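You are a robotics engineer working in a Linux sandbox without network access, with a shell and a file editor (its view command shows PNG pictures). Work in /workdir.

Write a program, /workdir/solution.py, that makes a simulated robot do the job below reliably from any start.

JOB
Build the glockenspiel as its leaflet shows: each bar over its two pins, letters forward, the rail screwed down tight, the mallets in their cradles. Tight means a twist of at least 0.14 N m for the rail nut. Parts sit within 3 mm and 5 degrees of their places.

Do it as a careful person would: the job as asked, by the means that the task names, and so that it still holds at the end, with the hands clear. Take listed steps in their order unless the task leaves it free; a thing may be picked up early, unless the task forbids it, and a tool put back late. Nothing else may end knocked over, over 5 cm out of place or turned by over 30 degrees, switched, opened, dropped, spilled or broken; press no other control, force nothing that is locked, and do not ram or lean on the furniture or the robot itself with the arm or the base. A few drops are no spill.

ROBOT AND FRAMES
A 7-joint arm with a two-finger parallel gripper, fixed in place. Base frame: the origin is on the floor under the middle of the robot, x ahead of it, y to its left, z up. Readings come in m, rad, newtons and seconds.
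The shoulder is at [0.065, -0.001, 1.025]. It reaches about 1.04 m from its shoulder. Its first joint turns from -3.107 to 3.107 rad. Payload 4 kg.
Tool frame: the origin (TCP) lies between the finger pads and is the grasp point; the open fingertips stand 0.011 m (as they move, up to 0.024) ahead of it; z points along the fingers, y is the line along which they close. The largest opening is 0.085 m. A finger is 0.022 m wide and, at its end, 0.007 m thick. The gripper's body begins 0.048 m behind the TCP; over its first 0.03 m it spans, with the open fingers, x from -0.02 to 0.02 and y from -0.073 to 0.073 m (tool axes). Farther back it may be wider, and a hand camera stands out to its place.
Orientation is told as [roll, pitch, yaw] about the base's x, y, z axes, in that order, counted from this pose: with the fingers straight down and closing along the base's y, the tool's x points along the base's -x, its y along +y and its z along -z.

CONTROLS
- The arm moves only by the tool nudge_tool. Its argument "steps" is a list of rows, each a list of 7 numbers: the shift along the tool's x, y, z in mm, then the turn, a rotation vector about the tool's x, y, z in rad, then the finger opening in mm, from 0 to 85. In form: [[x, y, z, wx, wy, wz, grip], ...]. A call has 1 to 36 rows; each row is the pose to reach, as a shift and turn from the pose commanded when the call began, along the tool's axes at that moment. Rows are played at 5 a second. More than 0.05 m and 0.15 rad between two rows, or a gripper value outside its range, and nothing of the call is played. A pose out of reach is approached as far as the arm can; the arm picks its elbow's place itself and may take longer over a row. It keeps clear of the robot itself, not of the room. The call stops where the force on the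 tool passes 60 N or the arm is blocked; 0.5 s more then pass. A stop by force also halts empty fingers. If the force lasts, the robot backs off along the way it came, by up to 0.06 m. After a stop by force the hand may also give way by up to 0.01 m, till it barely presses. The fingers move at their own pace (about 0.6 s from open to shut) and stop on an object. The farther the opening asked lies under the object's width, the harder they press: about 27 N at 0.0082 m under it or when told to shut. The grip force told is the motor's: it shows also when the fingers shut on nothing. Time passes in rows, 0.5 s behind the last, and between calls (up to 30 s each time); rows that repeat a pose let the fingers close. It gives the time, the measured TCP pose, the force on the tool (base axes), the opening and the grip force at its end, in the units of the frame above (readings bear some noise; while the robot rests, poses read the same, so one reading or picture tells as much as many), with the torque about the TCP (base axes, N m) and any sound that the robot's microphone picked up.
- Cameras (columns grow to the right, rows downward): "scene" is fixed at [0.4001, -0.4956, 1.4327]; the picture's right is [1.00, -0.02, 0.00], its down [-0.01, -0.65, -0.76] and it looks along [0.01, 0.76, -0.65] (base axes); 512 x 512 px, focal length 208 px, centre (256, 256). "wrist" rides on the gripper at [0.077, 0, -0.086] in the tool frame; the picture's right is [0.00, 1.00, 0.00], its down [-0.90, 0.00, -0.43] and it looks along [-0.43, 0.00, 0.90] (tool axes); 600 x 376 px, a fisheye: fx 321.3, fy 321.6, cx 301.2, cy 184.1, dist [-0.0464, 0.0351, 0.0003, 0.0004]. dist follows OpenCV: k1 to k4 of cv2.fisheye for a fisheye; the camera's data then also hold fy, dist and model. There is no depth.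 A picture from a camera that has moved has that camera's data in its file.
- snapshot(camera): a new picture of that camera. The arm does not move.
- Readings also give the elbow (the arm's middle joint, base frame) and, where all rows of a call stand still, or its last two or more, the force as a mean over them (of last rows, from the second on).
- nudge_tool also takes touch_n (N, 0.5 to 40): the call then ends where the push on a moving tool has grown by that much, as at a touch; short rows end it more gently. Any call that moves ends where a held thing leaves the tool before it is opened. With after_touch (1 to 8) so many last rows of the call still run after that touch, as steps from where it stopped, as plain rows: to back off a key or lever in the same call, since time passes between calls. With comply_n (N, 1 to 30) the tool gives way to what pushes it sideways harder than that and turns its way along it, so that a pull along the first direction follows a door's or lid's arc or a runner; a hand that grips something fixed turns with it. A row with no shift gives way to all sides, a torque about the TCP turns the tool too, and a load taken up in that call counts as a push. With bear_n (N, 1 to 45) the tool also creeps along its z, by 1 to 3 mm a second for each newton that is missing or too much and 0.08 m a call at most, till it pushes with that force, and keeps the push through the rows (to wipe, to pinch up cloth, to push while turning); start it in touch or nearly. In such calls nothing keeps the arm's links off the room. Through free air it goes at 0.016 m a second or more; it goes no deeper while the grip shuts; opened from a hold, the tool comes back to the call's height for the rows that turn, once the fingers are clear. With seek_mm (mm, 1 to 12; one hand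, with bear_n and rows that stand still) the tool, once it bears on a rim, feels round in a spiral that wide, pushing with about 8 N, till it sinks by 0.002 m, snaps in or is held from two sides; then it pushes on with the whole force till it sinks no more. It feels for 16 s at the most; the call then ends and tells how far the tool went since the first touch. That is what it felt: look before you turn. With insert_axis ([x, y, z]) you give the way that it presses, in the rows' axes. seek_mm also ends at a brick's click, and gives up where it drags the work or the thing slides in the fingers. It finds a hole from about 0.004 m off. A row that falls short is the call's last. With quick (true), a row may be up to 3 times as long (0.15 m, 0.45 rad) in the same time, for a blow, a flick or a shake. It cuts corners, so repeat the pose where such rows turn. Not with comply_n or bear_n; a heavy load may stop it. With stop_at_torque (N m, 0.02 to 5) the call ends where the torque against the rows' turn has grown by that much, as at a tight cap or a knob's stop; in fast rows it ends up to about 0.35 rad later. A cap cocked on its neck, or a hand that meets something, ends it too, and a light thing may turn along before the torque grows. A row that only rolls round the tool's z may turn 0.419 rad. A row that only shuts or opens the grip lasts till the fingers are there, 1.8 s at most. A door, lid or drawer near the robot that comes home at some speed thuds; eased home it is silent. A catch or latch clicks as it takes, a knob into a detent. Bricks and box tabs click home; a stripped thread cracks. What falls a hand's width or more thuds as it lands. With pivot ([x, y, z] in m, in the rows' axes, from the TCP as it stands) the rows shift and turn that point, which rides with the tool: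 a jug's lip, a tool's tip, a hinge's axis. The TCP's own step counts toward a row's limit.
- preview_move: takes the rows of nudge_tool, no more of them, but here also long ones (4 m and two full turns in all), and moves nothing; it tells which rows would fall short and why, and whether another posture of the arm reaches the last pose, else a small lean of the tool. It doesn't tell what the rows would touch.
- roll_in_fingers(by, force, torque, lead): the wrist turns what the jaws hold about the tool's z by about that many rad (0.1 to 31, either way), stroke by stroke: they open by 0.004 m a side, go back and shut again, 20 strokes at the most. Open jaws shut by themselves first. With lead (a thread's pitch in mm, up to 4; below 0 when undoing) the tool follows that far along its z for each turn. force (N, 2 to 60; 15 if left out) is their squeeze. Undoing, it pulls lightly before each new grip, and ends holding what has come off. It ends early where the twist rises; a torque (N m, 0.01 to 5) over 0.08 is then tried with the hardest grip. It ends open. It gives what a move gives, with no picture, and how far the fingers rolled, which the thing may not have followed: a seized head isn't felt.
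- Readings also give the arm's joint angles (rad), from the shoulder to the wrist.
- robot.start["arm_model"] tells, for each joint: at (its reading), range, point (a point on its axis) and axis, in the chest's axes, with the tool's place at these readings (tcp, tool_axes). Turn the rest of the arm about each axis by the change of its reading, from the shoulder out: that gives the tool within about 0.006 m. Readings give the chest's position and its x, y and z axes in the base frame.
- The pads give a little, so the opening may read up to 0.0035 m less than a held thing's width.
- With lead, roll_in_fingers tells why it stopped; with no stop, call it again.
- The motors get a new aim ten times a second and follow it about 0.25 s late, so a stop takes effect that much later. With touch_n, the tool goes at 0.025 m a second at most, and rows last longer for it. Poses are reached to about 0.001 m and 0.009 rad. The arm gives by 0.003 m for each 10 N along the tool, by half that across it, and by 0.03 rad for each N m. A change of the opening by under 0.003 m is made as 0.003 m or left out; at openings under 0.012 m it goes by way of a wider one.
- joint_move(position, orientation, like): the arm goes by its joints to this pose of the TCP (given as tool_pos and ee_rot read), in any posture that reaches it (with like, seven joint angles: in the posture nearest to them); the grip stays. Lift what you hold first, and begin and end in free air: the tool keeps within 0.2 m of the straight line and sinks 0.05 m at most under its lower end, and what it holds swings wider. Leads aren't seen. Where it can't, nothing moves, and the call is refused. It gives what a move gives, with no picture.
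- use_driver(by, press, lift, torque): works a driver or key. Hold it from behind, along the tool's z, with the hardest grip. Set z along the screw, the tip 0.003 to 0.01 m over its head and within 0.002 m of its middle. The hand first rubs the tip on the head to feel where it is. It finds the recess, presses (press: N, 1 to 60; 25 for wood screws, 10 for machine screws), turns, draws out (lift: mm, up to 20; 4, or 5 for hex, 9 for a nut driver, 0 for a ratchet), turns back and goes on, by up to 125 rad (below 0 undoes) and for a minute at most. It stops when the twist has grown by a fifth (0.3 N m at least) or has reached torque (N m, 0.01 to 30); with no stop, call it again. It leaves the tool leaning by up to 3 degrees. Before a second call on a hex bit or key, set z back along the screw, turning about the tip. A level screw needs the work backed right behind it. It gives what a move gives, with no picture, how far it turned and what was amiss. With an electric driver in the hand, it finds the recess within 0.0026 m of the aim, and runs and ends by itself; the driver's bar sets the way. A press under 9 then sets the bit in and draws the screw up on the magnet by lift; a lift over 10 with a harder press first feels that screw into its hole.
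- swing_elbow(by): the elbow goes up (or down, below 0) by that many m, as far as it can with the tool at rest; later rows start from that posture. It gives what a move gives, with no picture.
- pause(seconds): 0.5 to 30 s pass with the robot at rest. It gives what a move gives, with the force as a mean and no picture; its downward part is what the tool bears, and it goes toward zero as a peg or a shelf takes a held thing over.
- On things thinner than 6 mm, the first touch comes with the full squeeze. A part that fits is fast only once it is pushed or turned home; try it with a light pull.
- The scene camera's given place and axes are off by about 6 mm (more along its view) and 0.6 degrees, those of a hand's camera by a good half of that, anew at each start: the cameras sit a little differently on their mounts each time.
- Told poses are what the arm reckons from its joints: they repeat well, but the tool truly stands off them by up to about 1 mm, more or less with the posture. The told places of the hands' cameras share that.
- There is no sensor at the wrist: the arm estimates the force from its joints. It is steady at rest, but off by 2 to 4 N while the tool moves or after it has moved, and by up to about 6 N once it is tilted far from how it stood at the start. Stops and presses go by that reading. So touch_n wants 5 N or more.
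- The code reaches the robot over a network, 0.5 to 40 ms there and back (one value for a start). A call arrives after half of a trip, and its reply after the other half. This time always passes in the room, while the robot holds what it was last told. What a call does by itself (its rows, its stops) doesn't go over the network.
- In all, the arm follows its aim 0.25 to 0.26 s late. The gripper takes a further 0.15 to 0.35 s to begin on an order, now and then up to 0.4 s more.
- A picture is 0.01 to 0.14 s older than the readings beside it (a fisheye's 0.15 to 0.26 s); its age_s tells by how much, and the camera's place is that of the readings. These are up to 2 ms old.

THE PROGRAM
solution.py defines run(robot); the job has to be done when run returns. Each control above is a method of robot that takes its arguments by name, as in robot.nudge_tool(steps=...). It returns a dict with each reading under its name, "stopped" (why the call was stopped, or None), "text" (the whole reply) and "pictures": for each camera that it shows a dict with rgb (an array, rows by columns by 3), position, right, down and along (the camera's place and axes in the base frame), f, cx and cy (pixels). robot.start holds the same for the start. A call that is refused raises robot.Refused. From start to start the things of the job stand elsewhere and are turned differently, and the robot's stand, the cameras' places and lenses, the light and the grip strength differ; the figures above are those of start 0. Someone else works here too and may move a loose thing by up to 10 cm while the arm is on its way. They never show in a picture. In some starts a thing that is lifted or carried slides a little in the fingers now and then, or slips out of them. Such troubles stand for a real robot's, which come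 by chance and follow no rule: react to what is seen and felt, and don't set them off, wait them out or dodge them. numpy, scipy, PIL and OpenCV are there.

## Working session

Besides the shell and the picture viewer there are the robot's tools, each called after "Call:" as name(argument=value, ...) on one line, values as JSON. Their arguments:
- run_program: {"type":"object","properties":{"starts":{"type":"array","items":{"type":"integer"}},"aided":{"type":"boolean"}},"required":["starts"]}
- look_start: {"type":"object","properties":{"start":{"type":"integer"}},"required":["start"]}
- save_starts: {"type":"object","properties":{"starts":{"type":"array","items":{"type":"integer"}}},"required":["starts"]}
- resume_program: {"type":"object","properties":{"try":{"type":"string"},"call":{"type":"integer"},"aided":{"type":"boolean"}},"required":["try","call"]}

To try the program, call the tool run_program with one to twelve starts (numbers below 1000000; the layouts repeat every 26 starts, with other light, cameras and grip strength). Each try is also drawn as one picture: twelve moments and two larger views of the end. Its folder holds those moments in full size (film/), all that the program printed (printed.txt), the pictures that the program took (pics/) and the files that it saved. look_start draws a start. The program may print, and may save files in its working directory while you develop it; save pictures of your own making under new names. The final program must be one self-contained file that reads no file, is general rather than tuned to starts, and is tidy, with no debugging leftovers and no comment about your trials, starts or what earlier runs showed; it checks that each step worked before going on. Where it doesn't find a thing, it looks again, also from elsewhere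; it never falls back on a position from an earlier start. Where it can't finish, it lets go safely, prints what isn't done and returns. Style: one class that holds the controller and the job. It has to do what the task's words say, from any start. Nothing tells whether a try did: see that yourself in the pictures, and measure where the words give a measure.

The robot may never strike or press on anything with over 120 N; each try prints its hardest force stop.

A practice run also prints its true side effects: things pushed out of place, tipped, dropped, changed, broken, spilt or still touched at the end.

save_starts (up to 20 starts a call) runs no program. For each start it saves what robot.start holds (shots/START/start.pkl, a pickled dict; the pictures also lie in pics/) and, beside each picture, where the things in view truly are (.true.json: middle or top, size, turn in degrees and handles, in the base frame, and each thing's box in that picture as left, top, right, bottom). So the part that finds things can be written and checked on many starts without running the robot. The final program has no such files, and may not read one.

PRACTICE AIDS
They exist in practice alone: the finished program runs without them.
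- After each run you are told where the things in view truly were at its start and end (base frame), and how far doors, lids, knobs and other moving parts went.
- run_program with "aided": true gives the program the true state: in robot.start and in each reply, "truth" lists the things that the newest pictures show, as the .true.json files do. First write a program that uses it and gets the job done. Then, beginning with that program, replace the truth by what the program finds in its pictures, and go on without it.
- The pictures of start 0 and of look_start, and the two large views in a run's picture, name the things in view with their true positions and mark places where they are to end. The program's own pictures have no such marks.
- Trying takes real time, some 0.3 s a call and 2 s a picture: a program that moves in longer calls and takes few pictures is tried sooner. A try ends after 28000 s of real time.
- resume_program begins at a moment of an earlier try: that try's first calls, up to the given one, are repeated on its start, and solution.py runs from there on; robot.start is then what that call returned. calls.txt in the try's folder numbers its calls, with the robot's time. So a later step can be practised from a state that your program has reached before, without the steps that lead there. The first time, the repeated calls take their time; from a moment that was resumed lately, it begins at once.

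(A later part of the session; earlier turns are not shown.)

```bash
cd /workdir/dev; cat p1_motion.py p2_find.py
```

```text
class Setback(Exception):
    """A step did not work and may be tried again."""


class Failure(Exception):
    """The job cannot go on."""


class Builder:
    """The controller of the arm, its sight, and the job."""

    def __init__(self, robot):
        self.robot = robot
        self.reading = robot.start
        self.aim = self.tool                  # the pose that the arm was last told to hold
        self.opening = min(self.reading['width'], 0.085)
        arm = robot.start['arm_model']
        self.shoulder = np.array(robot.start['chest position']) + [*arm['point'][0][:2], arm['point'][1][2]]
        self.mount = pose(MOUNT_PLACE, Rotation.from_euler('xyz', MOUNT_ANGLES).as_matrix())
        self.trim = pose()                    # the camera's true pose in its told pose
        self.balance = np.ones(3)             # gains that take the colour cast out of its pictures
        self.table = TABLE_Z
        self.frame = self.leaflet = None
        self.kit = make_kit()
        self.mats = []
        self.part = self.held = None          # the part in the fingers and its pose in the tool's axes

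    # ---------------------------------------------------------------- moving

    @property
    def tool(self):
        turn = Rotation.from_euler('xyz', self.reading['ee_rot']).as_matrix() @ np.diag([-1.0, 1.0, -1.0])
        return pose(self.reading['tool_pos'], turn)

    def stands_at(self, tool):
        return np.all(np.less(gap(tool, self.tool), (6 * MM, 0.05)))

    def to_wrist(self, tool):
        """The line from the shoulder to the wrist that a tool pose needs."""
        return tool[:3, 3] - WRIST_TO_TCP * tool[:3, 2] - self.shoulder

    def stretch(self, tool):
        return np.linalg.norm(self.to_wrist(tool))

    def bearing(self, place):
        return np.arctan2(place[1] - self.shoulder[1], place[0] - self.shoulder[0])

    def play(self, poses, opening=None, **options):
        """Goes through poses, one a row. Returns why the arm stopped early, if it did."""
        if opening is not None:
            self.opening = opening
        for first in range(0, len(poses), 36):
            part, start = poses[first:first + 36], self.aim
            rows = [[*(d[:3, 3] / MM).tolist(), *rotvec(d).tolist(), float(self.opening / MM)]
                    for d in (inv(start) @ p for p in part)]
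            self.reading = self.robot.nudge_tool(steps=rows, **options)
            ended_early = self.reading['stopped'] or 'out of reach' in self.reading['text']
            if not ended_early and not self.stands_at(part[-1]):
                print('LAG', np.round(gap(part[-1], self.tool), 4), np.round(self.reading['joint angles'], 2))  # DEV
                self.reading = self.robot.pause(seconds=1)
            arrived = self.stands_at(part[-1])
            self.aim = part[-1] if arrived and not ended_early else self.tool
            print('SHORT', np.round(gap(part[-1], self.tool), 4), np.round(self.reading['joint angles'], 2), round(self.stretch(part[-1]), 3), [l[50:130] for l in self.reading['text'].split('\n') if 'out of' in l]) if not self.reading['stopped'] and (ended_early or not arrived) else 0  # DEV
            if self.reading['stopped'] or not arrived:
                return self.reading['stopped'] or 'fell short'
        return None

    @staticmethod
    def rows(a, b, step=0.04, turn=0.12):
        distance, angle = gap(a, b)
        count = int(max(1, np.ceil(distance / step), np.ceil(angle / turn)))
        return [blend(a, b, k / count) for k in range(1, count + 1)]

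    def move(self, *targets, opening=None, step=0.04, rest=1, **options):
        """Goes straight from pose to pose."""
        poses = [self.aim]
        for target in targets:
            poses += self.rows(poses[-1], target, step, min(0.12, 4 * step))
        return self.play(poses[1:] + poses[-1:] * rest, opening, **options)

    def set_fingers(self, opening):
        self.play([self.aim] * 2, opening)

    def lift_elbow(self):
        """Brings the elbow up again if it has drifted to one side."""
        ahead, elbow = unit(self.to_wrist(self.tool)), np.array(self.reading['elbow']) - self.shoulder
        side = unit(np.cross(UP, ahead))
        if abs(elbow @ side) > 0.5 * elbow @ np.cross(ahead, side):
            print('ELBOW', np.round(self.reading['joint angles'], 2))  # DEV
            self.reading = self.robot.swing_elbow(by=0.25)

    def perch(self, bearing, radius=0.45, lean=0.65):
        """A pose high above the table."""
        return hand(self.shoulder + [radius * np.cos(bearing), radius * np.sin(bearing), 0.03], bearing, lean)

    def unwind(self, tool):
        """Goes to a pose in free air by the joints, into the arm's usual posture."""
        angles = Rotation.from_matrix(tool[:3, :3] @ np.diag([-1.0, 1.0, -1.0])).as_euler('xyz')
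        self.reading = self.robot.joint_move(position=tool[:3, 3].tolist(), orientation=angles.tolist(),
                                             like=[float(self.bearing(tool[:3, 3])), 0.2, 0, 1.6, 0, 0.8, 0])
        self.aim = self.tool

    # ---------------------------------------------------------------- keeping clear

    def reachable(self, tool, spare=0.0):
        """Whether the arm takes a pose with its elbow up and its wrist joints inside their ranges."""
        stretch, ahead = self.stretch(tool), unit(self.to_wrist(tool))
        if not 0.27 < stretch < FULL_STRETCH + spare:
            return False
        side = unit(np.cross(UP, ahead))
        bend = np.arccos(min(1, (FOREARM ** 2 + stretch ** 2 - UPPER_ARM ** 2) / (2 * FOREARM * stretch)))
        hinge = np.cross(np.cos(bend) * ahead + np.sin(bend) * np.cross(side, ahead), tool[:3, 2])
        return hinge @ side > 0.3 - 30 * spare and -unit(hinge) @ tool[:3, 1] > np.cos(2.7)

    def others(self, but):
        """Boxes round the parts that are not in the hand, but for one."""
        return [box for part in self.kit if part.pose is not None and part is not but and part is not self.part
                for box in bulk(part, self.frame @ part.seat if part.done else part.pose)]

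    def obstacles(self, but=None):
        """Boxes round all that is known to stand in the way; the leaflet's comes last."""
        boxes = [(pose((0, 0, self.table - 0.503)), np.array([2, 2, 0.5]))] + self.others(but)
        boxes += [box for mat in self.mats for box in placed(mat, mat_boxes())]
        if self.frame is not None:
            boxes += placed(self.frame, frame_boxes())
            if self.leaflet is not None:
                boxes += placed(self.leaflet, leaflet_boxes())
            else:
                boxes += placed(self.frame @ pose((0, 0.12, 0)), leaflet_boxes(spare=110))
        return boxes

    def routes(self, start, goal):
        """Ways between two poses as lists of corners, low and direct ones first."""
        def raised(tool, z):
            tool = shifted(tool, UP * max(0, self.table + z - tool[2, 3]))
            inward = unit((self.shoulder - tool[:3, 3]) * (1, 1, 0))
            return shifted(tool, inward * max(0, self.stretch(tool) - FULL_STRETCH + 3 * MM))

        def forward(tool):
            return shifted(tool, -self.frame[:3, 1] * max(0, apply(inv(self.frame), tool[:3, 3])[1] - 0.02))

        middle, halfway = apply(self.frame, (0, -0.1, 0.1)), (start + goal)[:3, 3] / 2
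        ways = [[], [forward(start)], [forward(goal)], [forward(start), forward(goal)],
                [hand(halfway, self.bearing(halfway), 0.1)],
                [forward(start), hand(middle, self.bearing(middle), 0.2), forward(goal)]]
        for heights in ((0.06, 0.08, 0.1, 0.12), (0.15, 0.19, 0.24)):
            for way, z in product(ways, heights):
                if self.part is not None or z > 0.09:
                    yield [start] + [raised(corner, z) for corner in (start, *way, goal)] + [goal]

    def escapes(self, tool):
        """Poses before and above one in a tight corner, with the hand more upright."""
        upright = hand(tool[:3, 3], self.bearing(tool[:3, 3]))
        for back, up, side, share in product((0.15, 0.1, 0.2), (0.04, 0.01, 0.08), (0, 0.04, -0.04), (0.3, 0.1)):
            yield shifted(blend(tool, upright, share), self.frame[:3, :3] @ (side, -back, up))

    def travel(self, goal, opening=None):
        """Goes to a pose by a way that keeps the hand and its load clear of everything known."""
        def free(tool):
            least = min(10 * MM, here + gap(self.aim, tool)[0] / 10, there + gap(goal, tool)[0] / 10)
            return self.reachable(tool, 3 * MM) and clearance(placed(tool, boxes), obstacles) > least

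        def passable(*corners):
            return all(free(tool) for a, b in zip(corners, corners[1:]) for tool in self.rows(a, b, 0.012, 0.06))

        def ends():
            yield self.aim, goal
            yield from product(*([end, *islice((via for via in self.escapes(end) if passable(end, via)), 2)]
                                 for end in (self.aim, goal)))

        self.lift_elbow()
        if opening is not None and opening < self.opening:
            self.set_fingers(opening)
        obstacles, boxes = self.obstacles(), hand_boxes(self.opening if opening is None else opening)
        if self.part is not None:
            boxes = hand_boxes(self.part.width) + bulk(self.part, self.held)
        here, there = (clearance(placed(tool, boxes), obstacles) - MM for tool in (self.aim, goal))
        for first, last in ends():
            for corners in self.routes(first, last):
                if passable(*corners):
                    corners = [b for a, b in zip([self.aim] + corners, corners + [goal]) if max(gap(a, b)) > 1e-4]
                    why = self.move(*corners or [goal], opening=opening, step=0.045 if self.part is None else 0.022, rest=2)
                    if why:
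                        raise Setback(f'the arm stopped on its way: {why}')
                    self.aim = blend(self.aim, self.tool, 0.4)
                    return
        raise Setback('no clear way for the hand')

    def look_at(self, point, distance, turn=0.0, slant=0.0, opening=0.085):
        """Takes a picture of a point from overhead, or with a slant, as nearly as the arm can."""
        obstacles, bearing = self.obstacles(), self.bearing(point)
        square = yaw_of(self.frame) + np.pi / 2
        leans = sorted((0.0, 0.2, 0.4, 0.55, 0.7, 0.85, 1.0), key=lambda lean: abs(lean + slant - 0.38))
        headings = (square + turn, bearing + turn / 2, bearing, bearing - 0.5, bearing + 0.5)
        for sight, lean, heading in product(((0, -0.05, 1), (0, -0.35, 1.15), (0, -0.55, 1.5)), leans, headings):
            tool = hand((0, 0, 0), heading, lean)
            tool = shifted(tool, point - apply(tool @ self.mount, distance * np.array(sight)))
            if (self.reachable(tool) and self.stretch(tool) < 0.715
                    and clearance(placed(tool, hand_boxes(opening)), obstacles) > 15 * MM):
                self.travel(tool, opening)
                return self.look()
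        return None

    # ---------------------------------------------------------------- seeing

    def view_of(self, picture):
        axes = Rotation.from_matrix(np.column_stack([picture[k] for k in ('right', 'down', 'along')])).as_matrix()
        told, image = pose(picture['position'], axes), (picture['rgb'] * self.balance).astype(np.float32)
        return dict(picture, image=image, grain=np.median(np.linalg.norm(cv2.Laplacian(image, -1), axis=2)), told=told,
                    camera=told @ self.trim, tool=told @ inv(self.mount), opening=self.reading['width'])

    def look(self):
        return self.view_of(self.robot.snapshot(camera='wrist')['pictures']['wrist'])

    @staticmethod
    def project(view, points):
        q = apply(inv(view['camera']), points)
        radius = np.hypot(q[..., 0], q[..., 1]) + 1e-12
        angle = np.minimum(np.arctan2(radius, q[..., 2]), 1.6)
        scale = angle * np.polyval([*view['dist'][::-1], 1], angle ** 2) / radius
        return scale[..., None] * q[..., :2] * (view['f'], view['fy']) + (view['cx'], view['cy'])

    def visible(self, view, pixels):
        """Which pixels lie in the picture and clear of the gripper."""
        if 'mask' not in view:
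            mask = view['mask'] = np.pad(np.ones(np.array(view['image'].shape[:2]) - 6, np.uint8), 3)
            for place, half in placed(view['tool'], finger_boxes(view['opening'])):
                corners = self.project(view, apply(place, box_points(half, 0.02))).astype(np.float32)
                hull = np.round(cv2.convexHull(corners) * 4).astype(np.int32)
                cv2.fillConvexPoly(mask, hull, 0, shift=2)
                cv2.polylines(mask, [hull], True, 0, 5, shift=2)
        return self.sample(view['mask'], pixels, cv2.INTER_NEAREST) > 0

    @staticmethod
    def sample(image, pixels, mode=cv2.INTER_LINEAR):
        grid = np.ascontiguousarray(pixels, np.float32)
        out = cv2.remap(image, grid if grid.ndim == 3 else grid[:, None], None, mode)
        return out if grid.ndim == 3 else out[:, 0]

    def edges(self, view, outline, place, reach, hidden):
        """Seeks each point of an outline within `reach` pixels across its edge.

        Returns the points, the pixels that each moves outward for a metre along the base's
        axes, the pixels by which its edge lies farther out, the edge's contrast, and on which
        side it is darker.
        """
        rows = outline(apply(inv(place), view['camera'][:3, 3]))
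        points = apply(place, rows[:, :3])
        pixels = self.project(view, points)
        seen = self.visible(view, pixels) & ~behind(view['camera'][:3, 3], points, hidden)
        if not seen.any():
            return np.zeros((0, 3)), np.zeros((0, 3)), np.zeros(0), np.zeros(0), np.zeros(0)
        rows, points, pixels = rows[seen], points[seen], pixels[seen]
        slopes = np.stack([self.project(view, points + 1e-5 * axis) - pixels for axis in np.eye(3)], -1) / 1e-5
        along = unit(np.einsum('nij,nj->ni', slopes, rows[:, 3:6] @ place[:3, :3].T))
        across = along[:, ::-1] * (1, -1)
        across *= np.sign(np.einsum('ni,nij,nj->n', across, slopes, rows[:, 6:9] @ place[:3, :3].T))[:, None]
        steps = np.arange(-reach - 1, reach + 1.01, 0.25)
        run = pixels[:, None] + steps[None, :, None] * across[:, None]
        profile = sum(self.sample(view['image'], run + s * along[:, None], cv2.INTER_CUBIC) for s in (-0.8, 0, 0.8)) / 3
        change, steps, tint = profile[:, 6:] - profile[:, :-6], steps[3:-3], rows[:, 9:]
        contrast = np.where(tint.any(1)[:, None], np.einsum('nsc,nc->ns', change, tint), np.linalg.norm(change, axis=2))
        before, here, after = contrast[:, :-2], contrast[:, 1:-1], contrast[:, 2:]
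        peaks = np.where((here > before) & (here >= after), here, 0)
        best = np.arange(len(rows)), np.argmax(peaks * np.exp(-0.5 * (steps[1:-1] / reach) ** 2), 1)
        bend = np.minimum(before[best] - 2 * here[best] + after[best], -1e-6)
< truncated lines 267-297 >
...-------------------------- finding things

    def overhead(self, view):
        """The picture laid flat on a plane just over the table, with a way back to places."""
        if 'overhead' not in view:
            eye, level = view['camera'][:3, 3], self.table + 15 * MM
            cell = max(eye[2] - level, 0.12) / 240
            steps = np.arange(-360, 361) * cell
            pixels = self.project(view, np.stack(np.broadcast_arrays(eye[0] + steps, eye[1] + steps[:, None], level), -1))
            image = self.sample(view['image'], pixels)

            def place(at, z):
                return eye + (np.r_[eye[:2] + (np.array(at) - 360) * cell, level] - eye) * (eye[2] - z) / (eye[2] - level)

            hsv = cv2.cvtColor(cv2.GaussianBlur(image, (0, 0), 1.0) + 2, cv2.COLOR_RGB2HSV)
            view['overhead'] = SimpleNamespace(
                cell=cell, place=place, hue=hsv[..., 0], saturation=hsv[..., 1], tones=np.log(image + 8),
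                shade=np.log(image.mean(2) + 4), seen=self.visible(view, pixels))
        return view['overhead']

    def blobs(self, view, hues, size, z):
        """Poses of patches that have about these hues and this length and width."""
        plan, found = self.overhead(view), []
        (length, width), low = size, hues[0]
        coloured = plan.seen & ((plan.hue - low) % 360 < hues[1] - low)
        disc = [cv2.getStructuringElement(cv2.MORPH_ELLIPSE, (2 * round(r / plan.cell) + 1,) * 2)
                for r in (min(width / 6, 6 * MM), min(width / 4, 8 * MM))]
        for least in (0.72, 0.56, 0.44, 0.36, 0.29, 0.22):
            mask = (coloured & (plan.saturation > least)).astype(np.uint8)
            mask = cv2.morphologyEx(cv2.morphologyEx(mask, cv2.MORPH_CLOSE, disc[0]), cv2.MORPH_OPEN, disc[1])
            for contour in cv2.findContours(mask, cv2.RETR_LIST, cv2.CHAIN_APPROX_SIMPLE)[0]:
                middle, sides, angle = cv2.minAreaRect(contour)
                long = max(sides) * plan.cell
                if not 0.7 * length < long < 1.2 * length:
                    continue
                moments = cv2.moments(contour)
                if not 0.55 * width < moments['m00'] * plan.cell ** 2 / long < 1.15 * width + 10 * MM:
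                    continue
                yaw = np.radians(angle) + (sides[1] > sides[0]) * np.pi / 2
                if width < 10 * MM:
                    across = np.array([-np.sin(yaw), np.cos(yaw)])
                    middle += across * (across @ (np.array([moments['m10'], moments['m01']]) / moments['m00'] - middle))
                missing = (length - long) / 2
                for along in (0, missing, -missing) if missing > 5 * MM else (0,):
                    guess = flat(plan.place(middle, z), yaw) @ pose((along, 0, 0))
                    if all(np.linalg.norm(guess[:3, 3] - other[:3, 3]) > 3 * MM for other in found):
                        found.append(guess)
        return found

    def ribbons(self, view, size, z):
        """Poses of pairs of straight edges of this length and width, for things on a like colour."""
        plan, found = self.overhead(view), []
        cell = np.linalg.norm(plan.place((1, 0), z) - plan.place((0, 0), z))
        slope = cv2.Scharr(plan.tones, -1, 1, 0) + 1j * cv2.Scharr(plan.tones, -1, 0, 1)
        grain = -(slope ** 2).sum(2) / ((np.abs(slope) ** 2).sum(2) + 3) * plan.seen
        length, half = round(size[0] / cell), round(size[1] / 2 / cell)
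        for yaw in np.arange(0, np.pi, 0.02):
            turn = cv2.getRotationMatrix2D((360, 360), np.degrees(yaw), 1)
            along = cv2.warpAffine((grain * np.exp(-2j * yaw)).real.astype(np.float32), turn, grain.shape)
            run = cv2.blur(along, (length, 2))
            score = np.minimum(np.roll(run, half, 0), np.roll(run, -half, 0))
            for row, column in np.argwhere((score > 0.25) & (score == cv2.dilate(score, np.ones((5, 41))))):
                found.append((score[row, column], plan.place(cv2.invertAffineTransform(turn) @ (column, row, 1), z), yaw))
        best = []
        for _, place, yaw in sorted(found, key=lambda entry: -entry[0]):
            if len(best) < 10 and all((np.abs(apply(inv(other), place)[:2]) > (20 * MM, 3 * MM)).any() for other in best):
                best.append(flat(place, yaw))
        return [guess @ pose((along, 0, 0)) for guess in best for along in (0, -10 * MM, 10 * MM)]

    def dark_spots(self, view, part, z):
        """Poses of dark spots of a nut's size: with a darker middle, or grey and at all turns for a nut on its rim."""
        plan, top = self.overhead(view), part.half[2] * (not part.on_rim)
        fine, bore, body, around = (cv2.GaussianBlur(plan.shade, (0, 0), s * MM / plan.cell) for s in (1.2, 3, 6, 12))
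        clear = cv2.erode(plan.seen.astype(np.uint8), np.ones((round(16 * MM / plan.cell),) * 2)) > 0
        dark = np.maximum(around - body + 0.02, 0) * clear
        score = dark if part.on_rim else np.sqrt(np.maximum(bore - fine, 0) * dark)
        peaks = (score == cv2.dilate(score, np.ones((11, 11)))) & (score > 0.03)
        rows, columns = np.nonzero(peaks & (plan.saturation < (0.35 if part.on_rim else 1.1)))
        count, yaws = (10, np.arange(6) * np.pi / 6) if part.on_rim else (40, [0])
        return [flat(plan.place((columns[k], rows[k]), z + top) - top * UP, yaw)
                for k in np.argsort(-score[rows, columns])[:count] for yaw in yaws]

    def colours(self, view, place, xs, ys, z):
        """The colours at points of a thing; they are NaN where it is out of view."""
        pixels = self.project(view, apply(place, np.column_stack([a.ravel() for a in np.broadcast_arrays(xs, ys, z)])))
        return np.where(self.visible(view, pixels)[:, None], self.sample(view['image'], pixels) + 2, np.nan)

    def support(self, view, outline, place, hidden=()):
        """The points of an outline that are in view, in its own axes, which of them have an edge
        that stands out of the picture's grain, and which mark how far along its x the thing lies."""
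        points, slopes, offset, contrast, _ = self.edges(view, outline, place, 2, hidden)
        found = (np.abs(offset) < 1.2) & (contrast > max(4, 1.1 * view['grain']))
        return apply(inv(place), points), found, np.abs(unit(slopes) @ place[:3, 0]) > 0.35

    def agreement(self, view, part, place):
        """How well a picture bears out a part's outline, its ends and holes above all, from 0 to 1."""
        points, found, crosswise = self.support(view, part.outline, place)
        if part.kind == 'nut':
            return found.sum() / (len(found) + 2)
        ends = [found[crosswise & (side * points[:, 0] > 0)] for side in (1, -1)[:1 if part.kind == 'mallet' else 2]]
        ends = [end.mean() for end in ends if len(end) > 6]
        return (found.mean() + 2 * min(ends)) / 3 if ends else 0.0

    def shows(self, view, part, place):
        """Whether a picture takes in most of a part's place, from near by and from above."""
        sight = view['camera'][:3, 3] - place[:3, 3]
        seen = ~np.isnan(self.colours(view, place, np.linspace(-0.9, 0.9, 11) * part.half[0], 0, 0)[:, 0])
        enough = {'nut': seen.all(), 'mallet': seen[-1]}.get(part.kind, seen[0] or seen[-1]) and seen.mean() > 0.5
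        return enough and np.linalg.norm(sight) < 0.45 and unit(sight)[2] > 0.6

    def likeness(self, view, part, place):
        """How much a picture looks like a part at a pose, from 0 to 1."""
        if part.on_rim:
            angles = np.arange(12) * np.pi / 6
            body, around = (self.colours(view, place, x * np.cos(angles), y * np.sin(angles), 0)
                            for x, y in ((3 * MM, 7 * MM), (16 * MM, 18 * MM)))
            if np.isnan(body).any() or np.isnan(around).all():
                return 0.0
            flaws = [(np.median(body) / np.nanmedian(around) - 0.8) / 0.2, (hue_and_saturation(body)[1] - 0.33) / 0.2,
                     (0.9 - self.agreement(view, part, place)) / 0.35]
            return float(np.clip(1 - max(flaws), 0, 1))
        if part.kind == 'nut':
            angles, radii = np.arange(12) * np.pi / 6, np.array([[0.7], [5.2], [6.8], [8.4]]) * MM
            seen = self.colours(view, place, radii * np.cos(angles), radii * np.sin(angles), NUT_HEIGHT / 2)
            if np.isnan(seen[:12]).any():
                return 0.0
            low, face, high = np.nanpercentile(seen[12:].mean(1), [8, 50, 92])
            bore, patchy = seen[:12].mean() / face, ((high - low) / face - 0.2) / 0.35
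            flaws = [(bore - 0.4) / 0.4, min(patchy, 3 * bore), (hue_and_saturation(seen[12:])[1] - 0.33) / 0.2]
            return float(np.clip(1 - max(flaws), 0, 1))
        run = np.linspace(-0.4, 0.4, 15)[:, None] * part.length
        face = self.colours(view, place, run, np.array([-0.25, 0.25]) * part.width, min(part.half[2], part.width / 3))
        if np.isnan(face).all():
            return 0.0
        (hue, saturation), face = hue_and_saturation(face), np.nanmedian(face, 0)
        if (hue - part.hues[0] + 12) % 360 > part.hues[1] - part.hues[0] + 24 or saturation < 0.15:
            return 0.0
        if part.kind == 'mallet':
            spread = np.array([-4, 0, 4]) * MM
            plain = np.median(self.colours(view, place, HEAD_X + spread[:, None], spread, 0)) > 0.6 * face.mean()
        else:
            hole = STUD_X if part.kind == 'rail' else NODE * part.length
            holes, beside = (self.colours(view, place, [-x, x], 0, part.half[2]) for x in (hole, hole - 8 * MM))
            plain = (np.linalg.norm(holes - beside, axis=1) < 0.2 * np.linalg.norm(beside, axis=1)).any()
        return self.agreement(view, part, place) * (0.3 if plain else 1)

    def letter_end(self, views, part, place):
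        """Toward 1 if a bar's letter is at its end toward -x, toward -1 if at the other, about 0 if none shows."""
        ink, run, across = [], np.linspace(0.34, 0.45, 9)[:, None] * part.length, np.linspace(-5, 5, 9) * MM
        for view in views:
            ends = np.array([self.colours(view, place, side * run, across, BAR_HEIGHT / 2) for side in (-1, 1)])
            if not np.isnan(ends).any():
                face = np.median(ends, (0, 1))
                plain, white = np.percentile(ends[..., np.argmin(face)], (30, 92), 1)
                ink.append((white - plain) / face.max())
        near, far = np.mean(ink, 0) if ink else (0, 0)
        return (near - far) / (near + far + 0.05)

    def guesses(self, view, part, astray):
        """Rough poses for a part. One that has gone astray may lie on the frame, at any of its heights."""
        heights = np.array([3, 16, 29, 42]) * MM + part.half[2] if astray else np.array([part.rest])
        size, eye, middle = (part.length, part.width), view['camera'][:3, 3], self.table + heights.mean()
        if part.kind == 'mallet' and not astray:
            yield from (mat @ pose((0, MAT_MALLET_Y, part.rest)) for mat in self.mats)
            return
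        found = self.dark_spots(view, part, middle) if part.kind == 'nut' else self.blobs(view, part.hues, size, middle)
        if astray and part.kind in ('rail', 'mallet'):
            found += self.ribbons(view, size, middle)
        for guess, z in product(found, self.table + heights):
            guess = shifted(guess, (eye - guess[:3, 3]) * (z - middle) / (eye[2] - middle))
            if z < self.table + 25 * MM or (np.abs(apply(inv(self.frame), guess[:3, 3])) < PLATE + 0.04)[:2].all():
                if part.kind == 'mallet':
                    yield from (guess @ flat((0, 0, 0), turn) @ pose((4 * MM, 0, 0)) for turn in (0, np.pi))
                else:
                    yield guess

    def judge(self, views, part, place):
        """A part's likeness over all pictures that show it; those that have it in their middle count most."""
        total, weight = 0.0, 0.1
        for view in views:
            if self.shows(view, part, place):
                nearby = self.fit([view], part.outline, place, (1.5, 1.5, 0.5, 0, 0, 10), (3, 2))[0]
                share = unit(apply(inv(view['camera']), place[:3, 3]))[2] ** 6
                total, weight = total + share * self.likeness(view, part, nearby), weight + share
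        return total / weight

    def search(self, views, part, astray=False):
        """The poses at which pictures show a part, with their likeness, the likeliest first."""
        found, tip, taken = [], 100 if astray else 10, self.others(part)
        for view in views:
            for guess in self.guesses(view, part, astray):
                if not self.shows(view, part, guess) or any(gap(guess, other)[0] < 8 * MM and mark > 0.8
                                                            for mark, other in found):
                    continue
                if part.on_rim:
                    guess = self.fit([view], part.outline, guess, (4, 4, 0, 0, 0, 300), (6, 4, 2))[0]
                elif part.kind != 'nut':
                    guess = self.fit([view], part.outline, guess, (8, 8, 5, tip / 2, tip / 2, 100))[0]
                elif self.likeness(view, part, guess) > 0.15:
                    guess = self.fit([view], part.outline, guess, (2, 2, 0, 0, 0, 0), (3, 2))[0]
                if self.likeness(view, part, guess) < 0.5:
                    continue
                showing = [other for other in views if other is view or self.shows(other, part, guess)]
                slack = {'nut': (3, 3, 3, 0, 0, 60), 'mallet': (5, 5, 4, 0, tip, 30)}.get(part.kind, (5, 5, 4, tip, tip, 30))
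                starts = [guess] if astray else [guess, flat((*guess[:2, 3], self.table + part.rest), yaw_of(guess))]
                for start, free in zip(starts, (1, (1, 1, 0, 0, 0, 1))):
                    place = self.fit(showing, part.outline, start, np.multiply(slack, free), (8, 6, 4, 3, 2)[not astray:])[0]
                    if not taken or clearance([(place, part.half * 0.5)], taken) > 0:
                        found.append((self.judge(views, part, place), place))
        return sorted(found, key=lambda entry: -entry[0])

    def find_leaflet(self, views):
        """The leaflet stands behind the frame; it matters only as a thing to keep clear of."""
        hidden, best = placed(self.frame, frame_boxes()), 0.15
        for x, y, yaw in product(np.linspace(-0.12, 0.12, 7), (0.135, 0.16, 0.185), (-0.05, 0.05)):
            place = self.fit(views, leaflet_outline, self.frame @ flat((x, y, 0), yaw), (20, 20, 0, 0, 0, 50),
                             (24, 14, 8, 4), hidden)[0]
            found = [self.edges(view, leaflet_outline, place, 4, hidden) for view in views]
            points, _, offset, contrast, _ = (np.concatenate(column) for column in zip(*found))
            sides, clear = points[:, 2] > self.table + MM, contrast ** 2 / (contrast ** 2 + 100) * (np.abs(offset) < 3)
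            share = np.prod([clear[group].sum() / (group.sum() + 5) for group in (sides, ~sides)])
            if share > best:
                self.leaflet, best = place, share
```

```bash
cd /workdir/dev; cat p3_cal.py
```

```text
    # ---------------------------------------------------------------- getting ready

    def spot_frame(self, view):
        """The frame's pose, if a picture shows it."""
        fits = [self.fit([view], frame_outline, guess @ flat((0, 0, -PLATE[2]), turn), (15, 15, 15, 5, 5, 100),
                         (10, 6, 4, 3, 2, 1.5), self.on_frame(guess @ flat((0, 0, -PLATE[2]), turn)))
                for guess in self.blobs(view, (15, 45), 2 * PLATE[:2], self.table + PLATE[2]) for turn in (0, np.pi)]
        place, share = max(fits, key=lambda fit: fit[1], default=(None, 0))
        return flat(place[:3, 3], yaw_of(place)) if share > 0.75 else None

    def find_frame(self):
        """Looks round from high above the table."""
        for radius, lean in ((0.45, 0.65), (0.55, 0.8), (0.4, 0.4)):
            for bearing in np.radians([30, 0, 60, -30, 90]):
                tool = self.perch(bearing, radius, lean)
                self.unwind(tool)
                self.move(tool, opening=0.085, rest=2)
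                self.frame = self.spot_frame(self.look())
                if self.frame is not None:
                    return
        raise Setback('the frame is not to be seen')

    def calibrate(self):
        """Finds how the camera sits on the hand, from views of the frame that have to agree, and its colour cast."""
        sightings = []
        for eye, turn, lean in (((0, 60, 270), 0, 0.1), ((-40, 40, 200), 1.2, 0), ((10, 30, 205), 1.45, 0.55),
                                ((0, 60, 190), 0, 0), ((-10, 30, 205), -1.45, 0.55), ((40, 40, 200), -1.2, 0)):
            tool = hand((0, 0, 0), yaw_of(self.frame) + np.pi / 2 + turn, lean)
            tool = shifted(tool, apply(self.frame, np.array(eye) * MM) - (tool @ self.mount)[:3, 3])
            self.travel(shifted(tool, -1.2 * self.frame[:3, 1] * max(0, self.stretch(tool) - 0.71)))
            view = self.look()
            place, share = self.fit([view], frame_outline, self.frame, (8, 8, 8, 10, 10, 30), (16, 10, 6, 4, 3, 2, 1.5))
            if share < 0.7:
                raise Setback('the frame is not where it was seen')
            sightings.append((view, place))
            self.frame = flat(place[:3, 3], yaw_of(place))
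        points = np.array([(x, y, 0.025) for x in (-0.12, 0.12) for y in (-0.05, 0.07)])

        def misfit(p):
            trim, frame = pose(p[:3], p[3:6]), apply(flat(p[6:9], p[9]), points)
            errors = [apply(view['told'] @ trim @ inv(view['camera']) @ place, points) - frame for view, place in sightings]
            return np.r_[np.ravel(errors) / (0.8 * MM), p[:3] / (4 * MM), p[3:6] / 0.007]

        best = least_squares(misfit, np.r_[np.zeros(6), self.frame[:3, 3], yaw_of(self.frame)], x_scale=MM)
        if best.fun[:-6].std() > 1:
            raise Setback('the views of the frame do not agree')
        self.trim, self.frame, self.table = pose(best.x[:3], best.x[3:6]), flat(best.x[6:9], best.x[9]), best.x[8]
        wood = np.nanmedian(np.vstack([self.colours(view, place, np.linspace(-0.14, 0.14, 15)[:, None],
                                                    np.linspace(-0.1, -0.04, 7), PLATE[2]) for view, place in sightings]), 0)
        self.balance *= PLATE_COLOUR / wood * wood.sum() / PLATE_COLOUR.sum()

    def survey(self, distance, shift):
        """Pictures of the whole table round the frame."""
        spots = [(120, -140), (330, -140), (330, 10), (330, 170), (120, 110),
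                 (-120, 110), (-330, 170), (-330, 10), (-330, -140), (-120, -140)]
        views = [self.look_at(apply(self.frame, (x * MM * (1 + 3 * shift), y * MM + shift, 0)), distance, 8 * shift)
                 for x, y in spots]
        if self.leaflet is None:
            self.find_leaflet([view for view in views[2:8] if view])
        return [view for view in views if view]

    def take_stock(self):
        """Finds the parts and the mats under the bars, and gives each nut the nearer stud."""
        for distance, shift in SURVEYS:
            views = self.survey(distance, shift)
            for part in self.kit:
                for mark, place in self.search(views, part)[:1] if part.pose is None else ():
                    if mark > 0.45:
                        showing = [view for view in views if self.shows(view, part, place)]
                        self.note(showing, part, self.level(showing, part, place, 5 * MM))
                        self.mats = self.find_mats()
            if self.leaflet is not None and all(part.pose is not None for part in self.kit):
                break
        left, right = (part for part in self.kit if part.kind == 'nut')
        if left.pose is not None and right.pose is not None and (right.pose - left.pose)[:3, 3] @ self.frame[:3, 0] < 0:
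            left.pose, right.pose = right.pose, left.pose

    def find_mats(self):
        """The poses of the mats, from the row of bars on either side of the frame."""
        bars = [inv(self.frame) @ part.pose for part in self.kit if part.kind == 'bar' and part.pose is not None]
        rows = [np.array([bar for bar in bars if side * bar[0, 3] > 0]) for side in (-1, 1)]
        return [self.frame @ flat((*row[:, :2, 3].mean(0), 0), np.median(-np.arctan(row[:, 0, 0] / row[:, 1, 0])))
                @ pose((0, -MAT_BARS_Y, 0)) for row in rows if len(row) > 2]

    # ---------------------------------------------------------------- keeping track

    def note(self, views, part, place):
        """Takes a pose for a part, a bar's with its letter at the proper end if that is to be seen."""
        part.pose = place
        if part.kind == 'bar':
            letter = self.letter_end(views, part, place)
            part.pose, part.face_down = place @ flat((0, 0, 0), np.pi * (letter < 0)), abs(letter) < 0.5

    def close_views(self, part, place):
        """Three pictures of a place from different sides."""
        distance = 0.16 + 0.17 * part.length
        views = [self.look_at(place[:3, 3], distance, turn, slant) for turn, slant in ((0.9, 0.4), (-0.9, 0.4), (0, -0.4))]
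        return [view for view in views if view]

    def level(self, views, part, place, within):
        """A part's pose as lying level on the table, a mat, its rest there or the plate, if it nearly does."""
        beyond = [((np.abs(apply(inv(under), place[:3, 3])) - size)[:2].max(), size[2])
                  for under, size in [(self.frame, PLATE)] + [(mat, MAT) for mat in self.mats]]
        floors = [top for out, top in beyond if out < 15 * MM] + ([0] if min(beyond)[0] > -15 * MM else [])
        rests = [floor + part.half[2] for floor in floors] + [part.rest] * (part.kind in ('bar', 'mallet'))
        height = place[2, 3] - self.table
        rest = min(rests, key=lambda rest: abs(rest - height))
        if abs(rest - height) > within or abs(place[2, 0]) * part.half[0] > within:
            return place
        sight = np.mean([view['camera'][:3, 3] for view in views] or [place[:3, 3] + UP], 0) - place[:3, 3]
        place = flat(place[:3, 3] + sight * (rest - height) / sight[2], yaw_of(place))
        return self.fit(views, part.outline, place, (3, 3, 0, 0, 0, 30), (5, 3, 2, 1.5))[0]

    def settle(self, views, part, place):
        """The likeness and the pose of a part in close pictures: level, unless a free fit is clearly better."""
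        slack = {'nut': (3, 3, 6, 120, 120, 60), 'mallet': (6, 5, 8, 0, 80, 60)}.get(part.kind, (6, 5, 8, 120, 100, 60))
        free = self.fit(views, part.outline, place, slack, (14, 10, 7, 5, 3, 2, 1.5))[0]
        if part.kind == 'mallet':
            free = flat(free[:3, 3], yaw_of(free)) @ pose(turn=(0, -np.arcsin(free[2, 0]), 0))
        level = self.level(views, part, free, (20 if part.kind == 'nut' else 8) * MM)
        corners = box_points(part.half, 1)
        near = np.abs(apply(free, corners) - apply(level, corners))[:, 2].max() < (3 if part.kind == 'nut' else 1.5) * MM
        shares = [self.fit(views, part.outline, place, (0.1, 0.1, 0.1, 0, 0, 0), (2,))[1] for place in (free, level)]
        place = level if near or shares[0] < shares[1] + 0.06 else free
        return self.judge(views, part, place), place

    def examine(self, part, guess):
        """Looks closely whether a part lies at a pose or near it, and notes just how."""
        for _ in range(2):
            part.pose = guess
            views = self.close_views(part, guess)
            found = [self.settle(views, part, guess)] if views else [(0, guess)]
            if found[0][0] < 0.75:
                found += [self.settle(views, part, place) for _, place in self.search(views, part, astray=True)[:2]]
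            mark, place = max(found, key=lambda entry: entry[0])
            print(part.name, 'examined', fmt(inv(self.frame) @ place), np.round([f[0] for f in found], 2))  # DEV
            part.pose = None
            if mark < 0.5:
                return False
            self.note(views, part, place)
            if gap(guess, place)[0] < 30 * MM:
                break
            guess = part.pose
        return True

    def locate(self, part):
        """Finds a part anew: where it last was, round that place, or anywhere on the table."""
        def sweeps():
            if last is not None:
                middle = np.r_[last[:2, 3], self.table]
                views = [self.look_at(middle + self.frame[:3, :3] @ by, 0.27, turn)
                         for by, turn in (((0, -0.06, 0), 0), ((-0.07, 0.04, 0), 0.4), ((0.07, 0.04, 0), -0.4))]
                yield [view for view in views if view]
            for distance, shift in SURVEYS:
                yield self.survey(distance, shift)

        last = part.pose
        if last is not None and self.examine(part, last):
            return
        for views in sweeps():
            for form in part.forms:
                vars(part).update(form)
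                if any(mark > 0.4 and self.examine(part, place) for mark, place in self.search(views, part, astray=True)[:2]):
                    return
        raise Failure(f'the {part.name} is not to be seen')

    def on_frame(self, frame):
        """Boxes round the parts that are in their places; those of bars take in the pins."""
        return [box for part in self.kit if part.done
                for box in bulk(part, frame @ part.seat) + [(frame @ part.seat, np.r_[part.half[0], 3 * MM, 8 * MM])] * (part.kind == 'bar')]

    def follow_frame(self, views, hidden=()):
        """The frame is loose, so its pose is renewed from each picture that aims a part at it."""
        hidden = [*hidden, *self.on_frame(self.frame)]
        place, share = self.fit(views, frame_outline, self.frame, (3, 3, 0.7, 1.5, 1.5, 15), (10, 6, 4, 3, 2, 1.5), hidden)
        print('   frame', fmt(inv(self.frame) @ place), round(share, 2))  # DEV
        if share < 0.45:
            raise Setback('the frame is not where it was')
        self.frame = flat((*place[:2, 3], self.table), yaw_of(place))
        return place

    def check_frame(self):
        """Looks from high above whether the frame still stands where it stood."""
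        view = self.look_at(self.frame[:3, 3], 0.34)
        place = view and self.spot_frame(view)
        if place is not None:
            self.frame = flat((*place[:2, 3], self.table), yaw_of(place))
```

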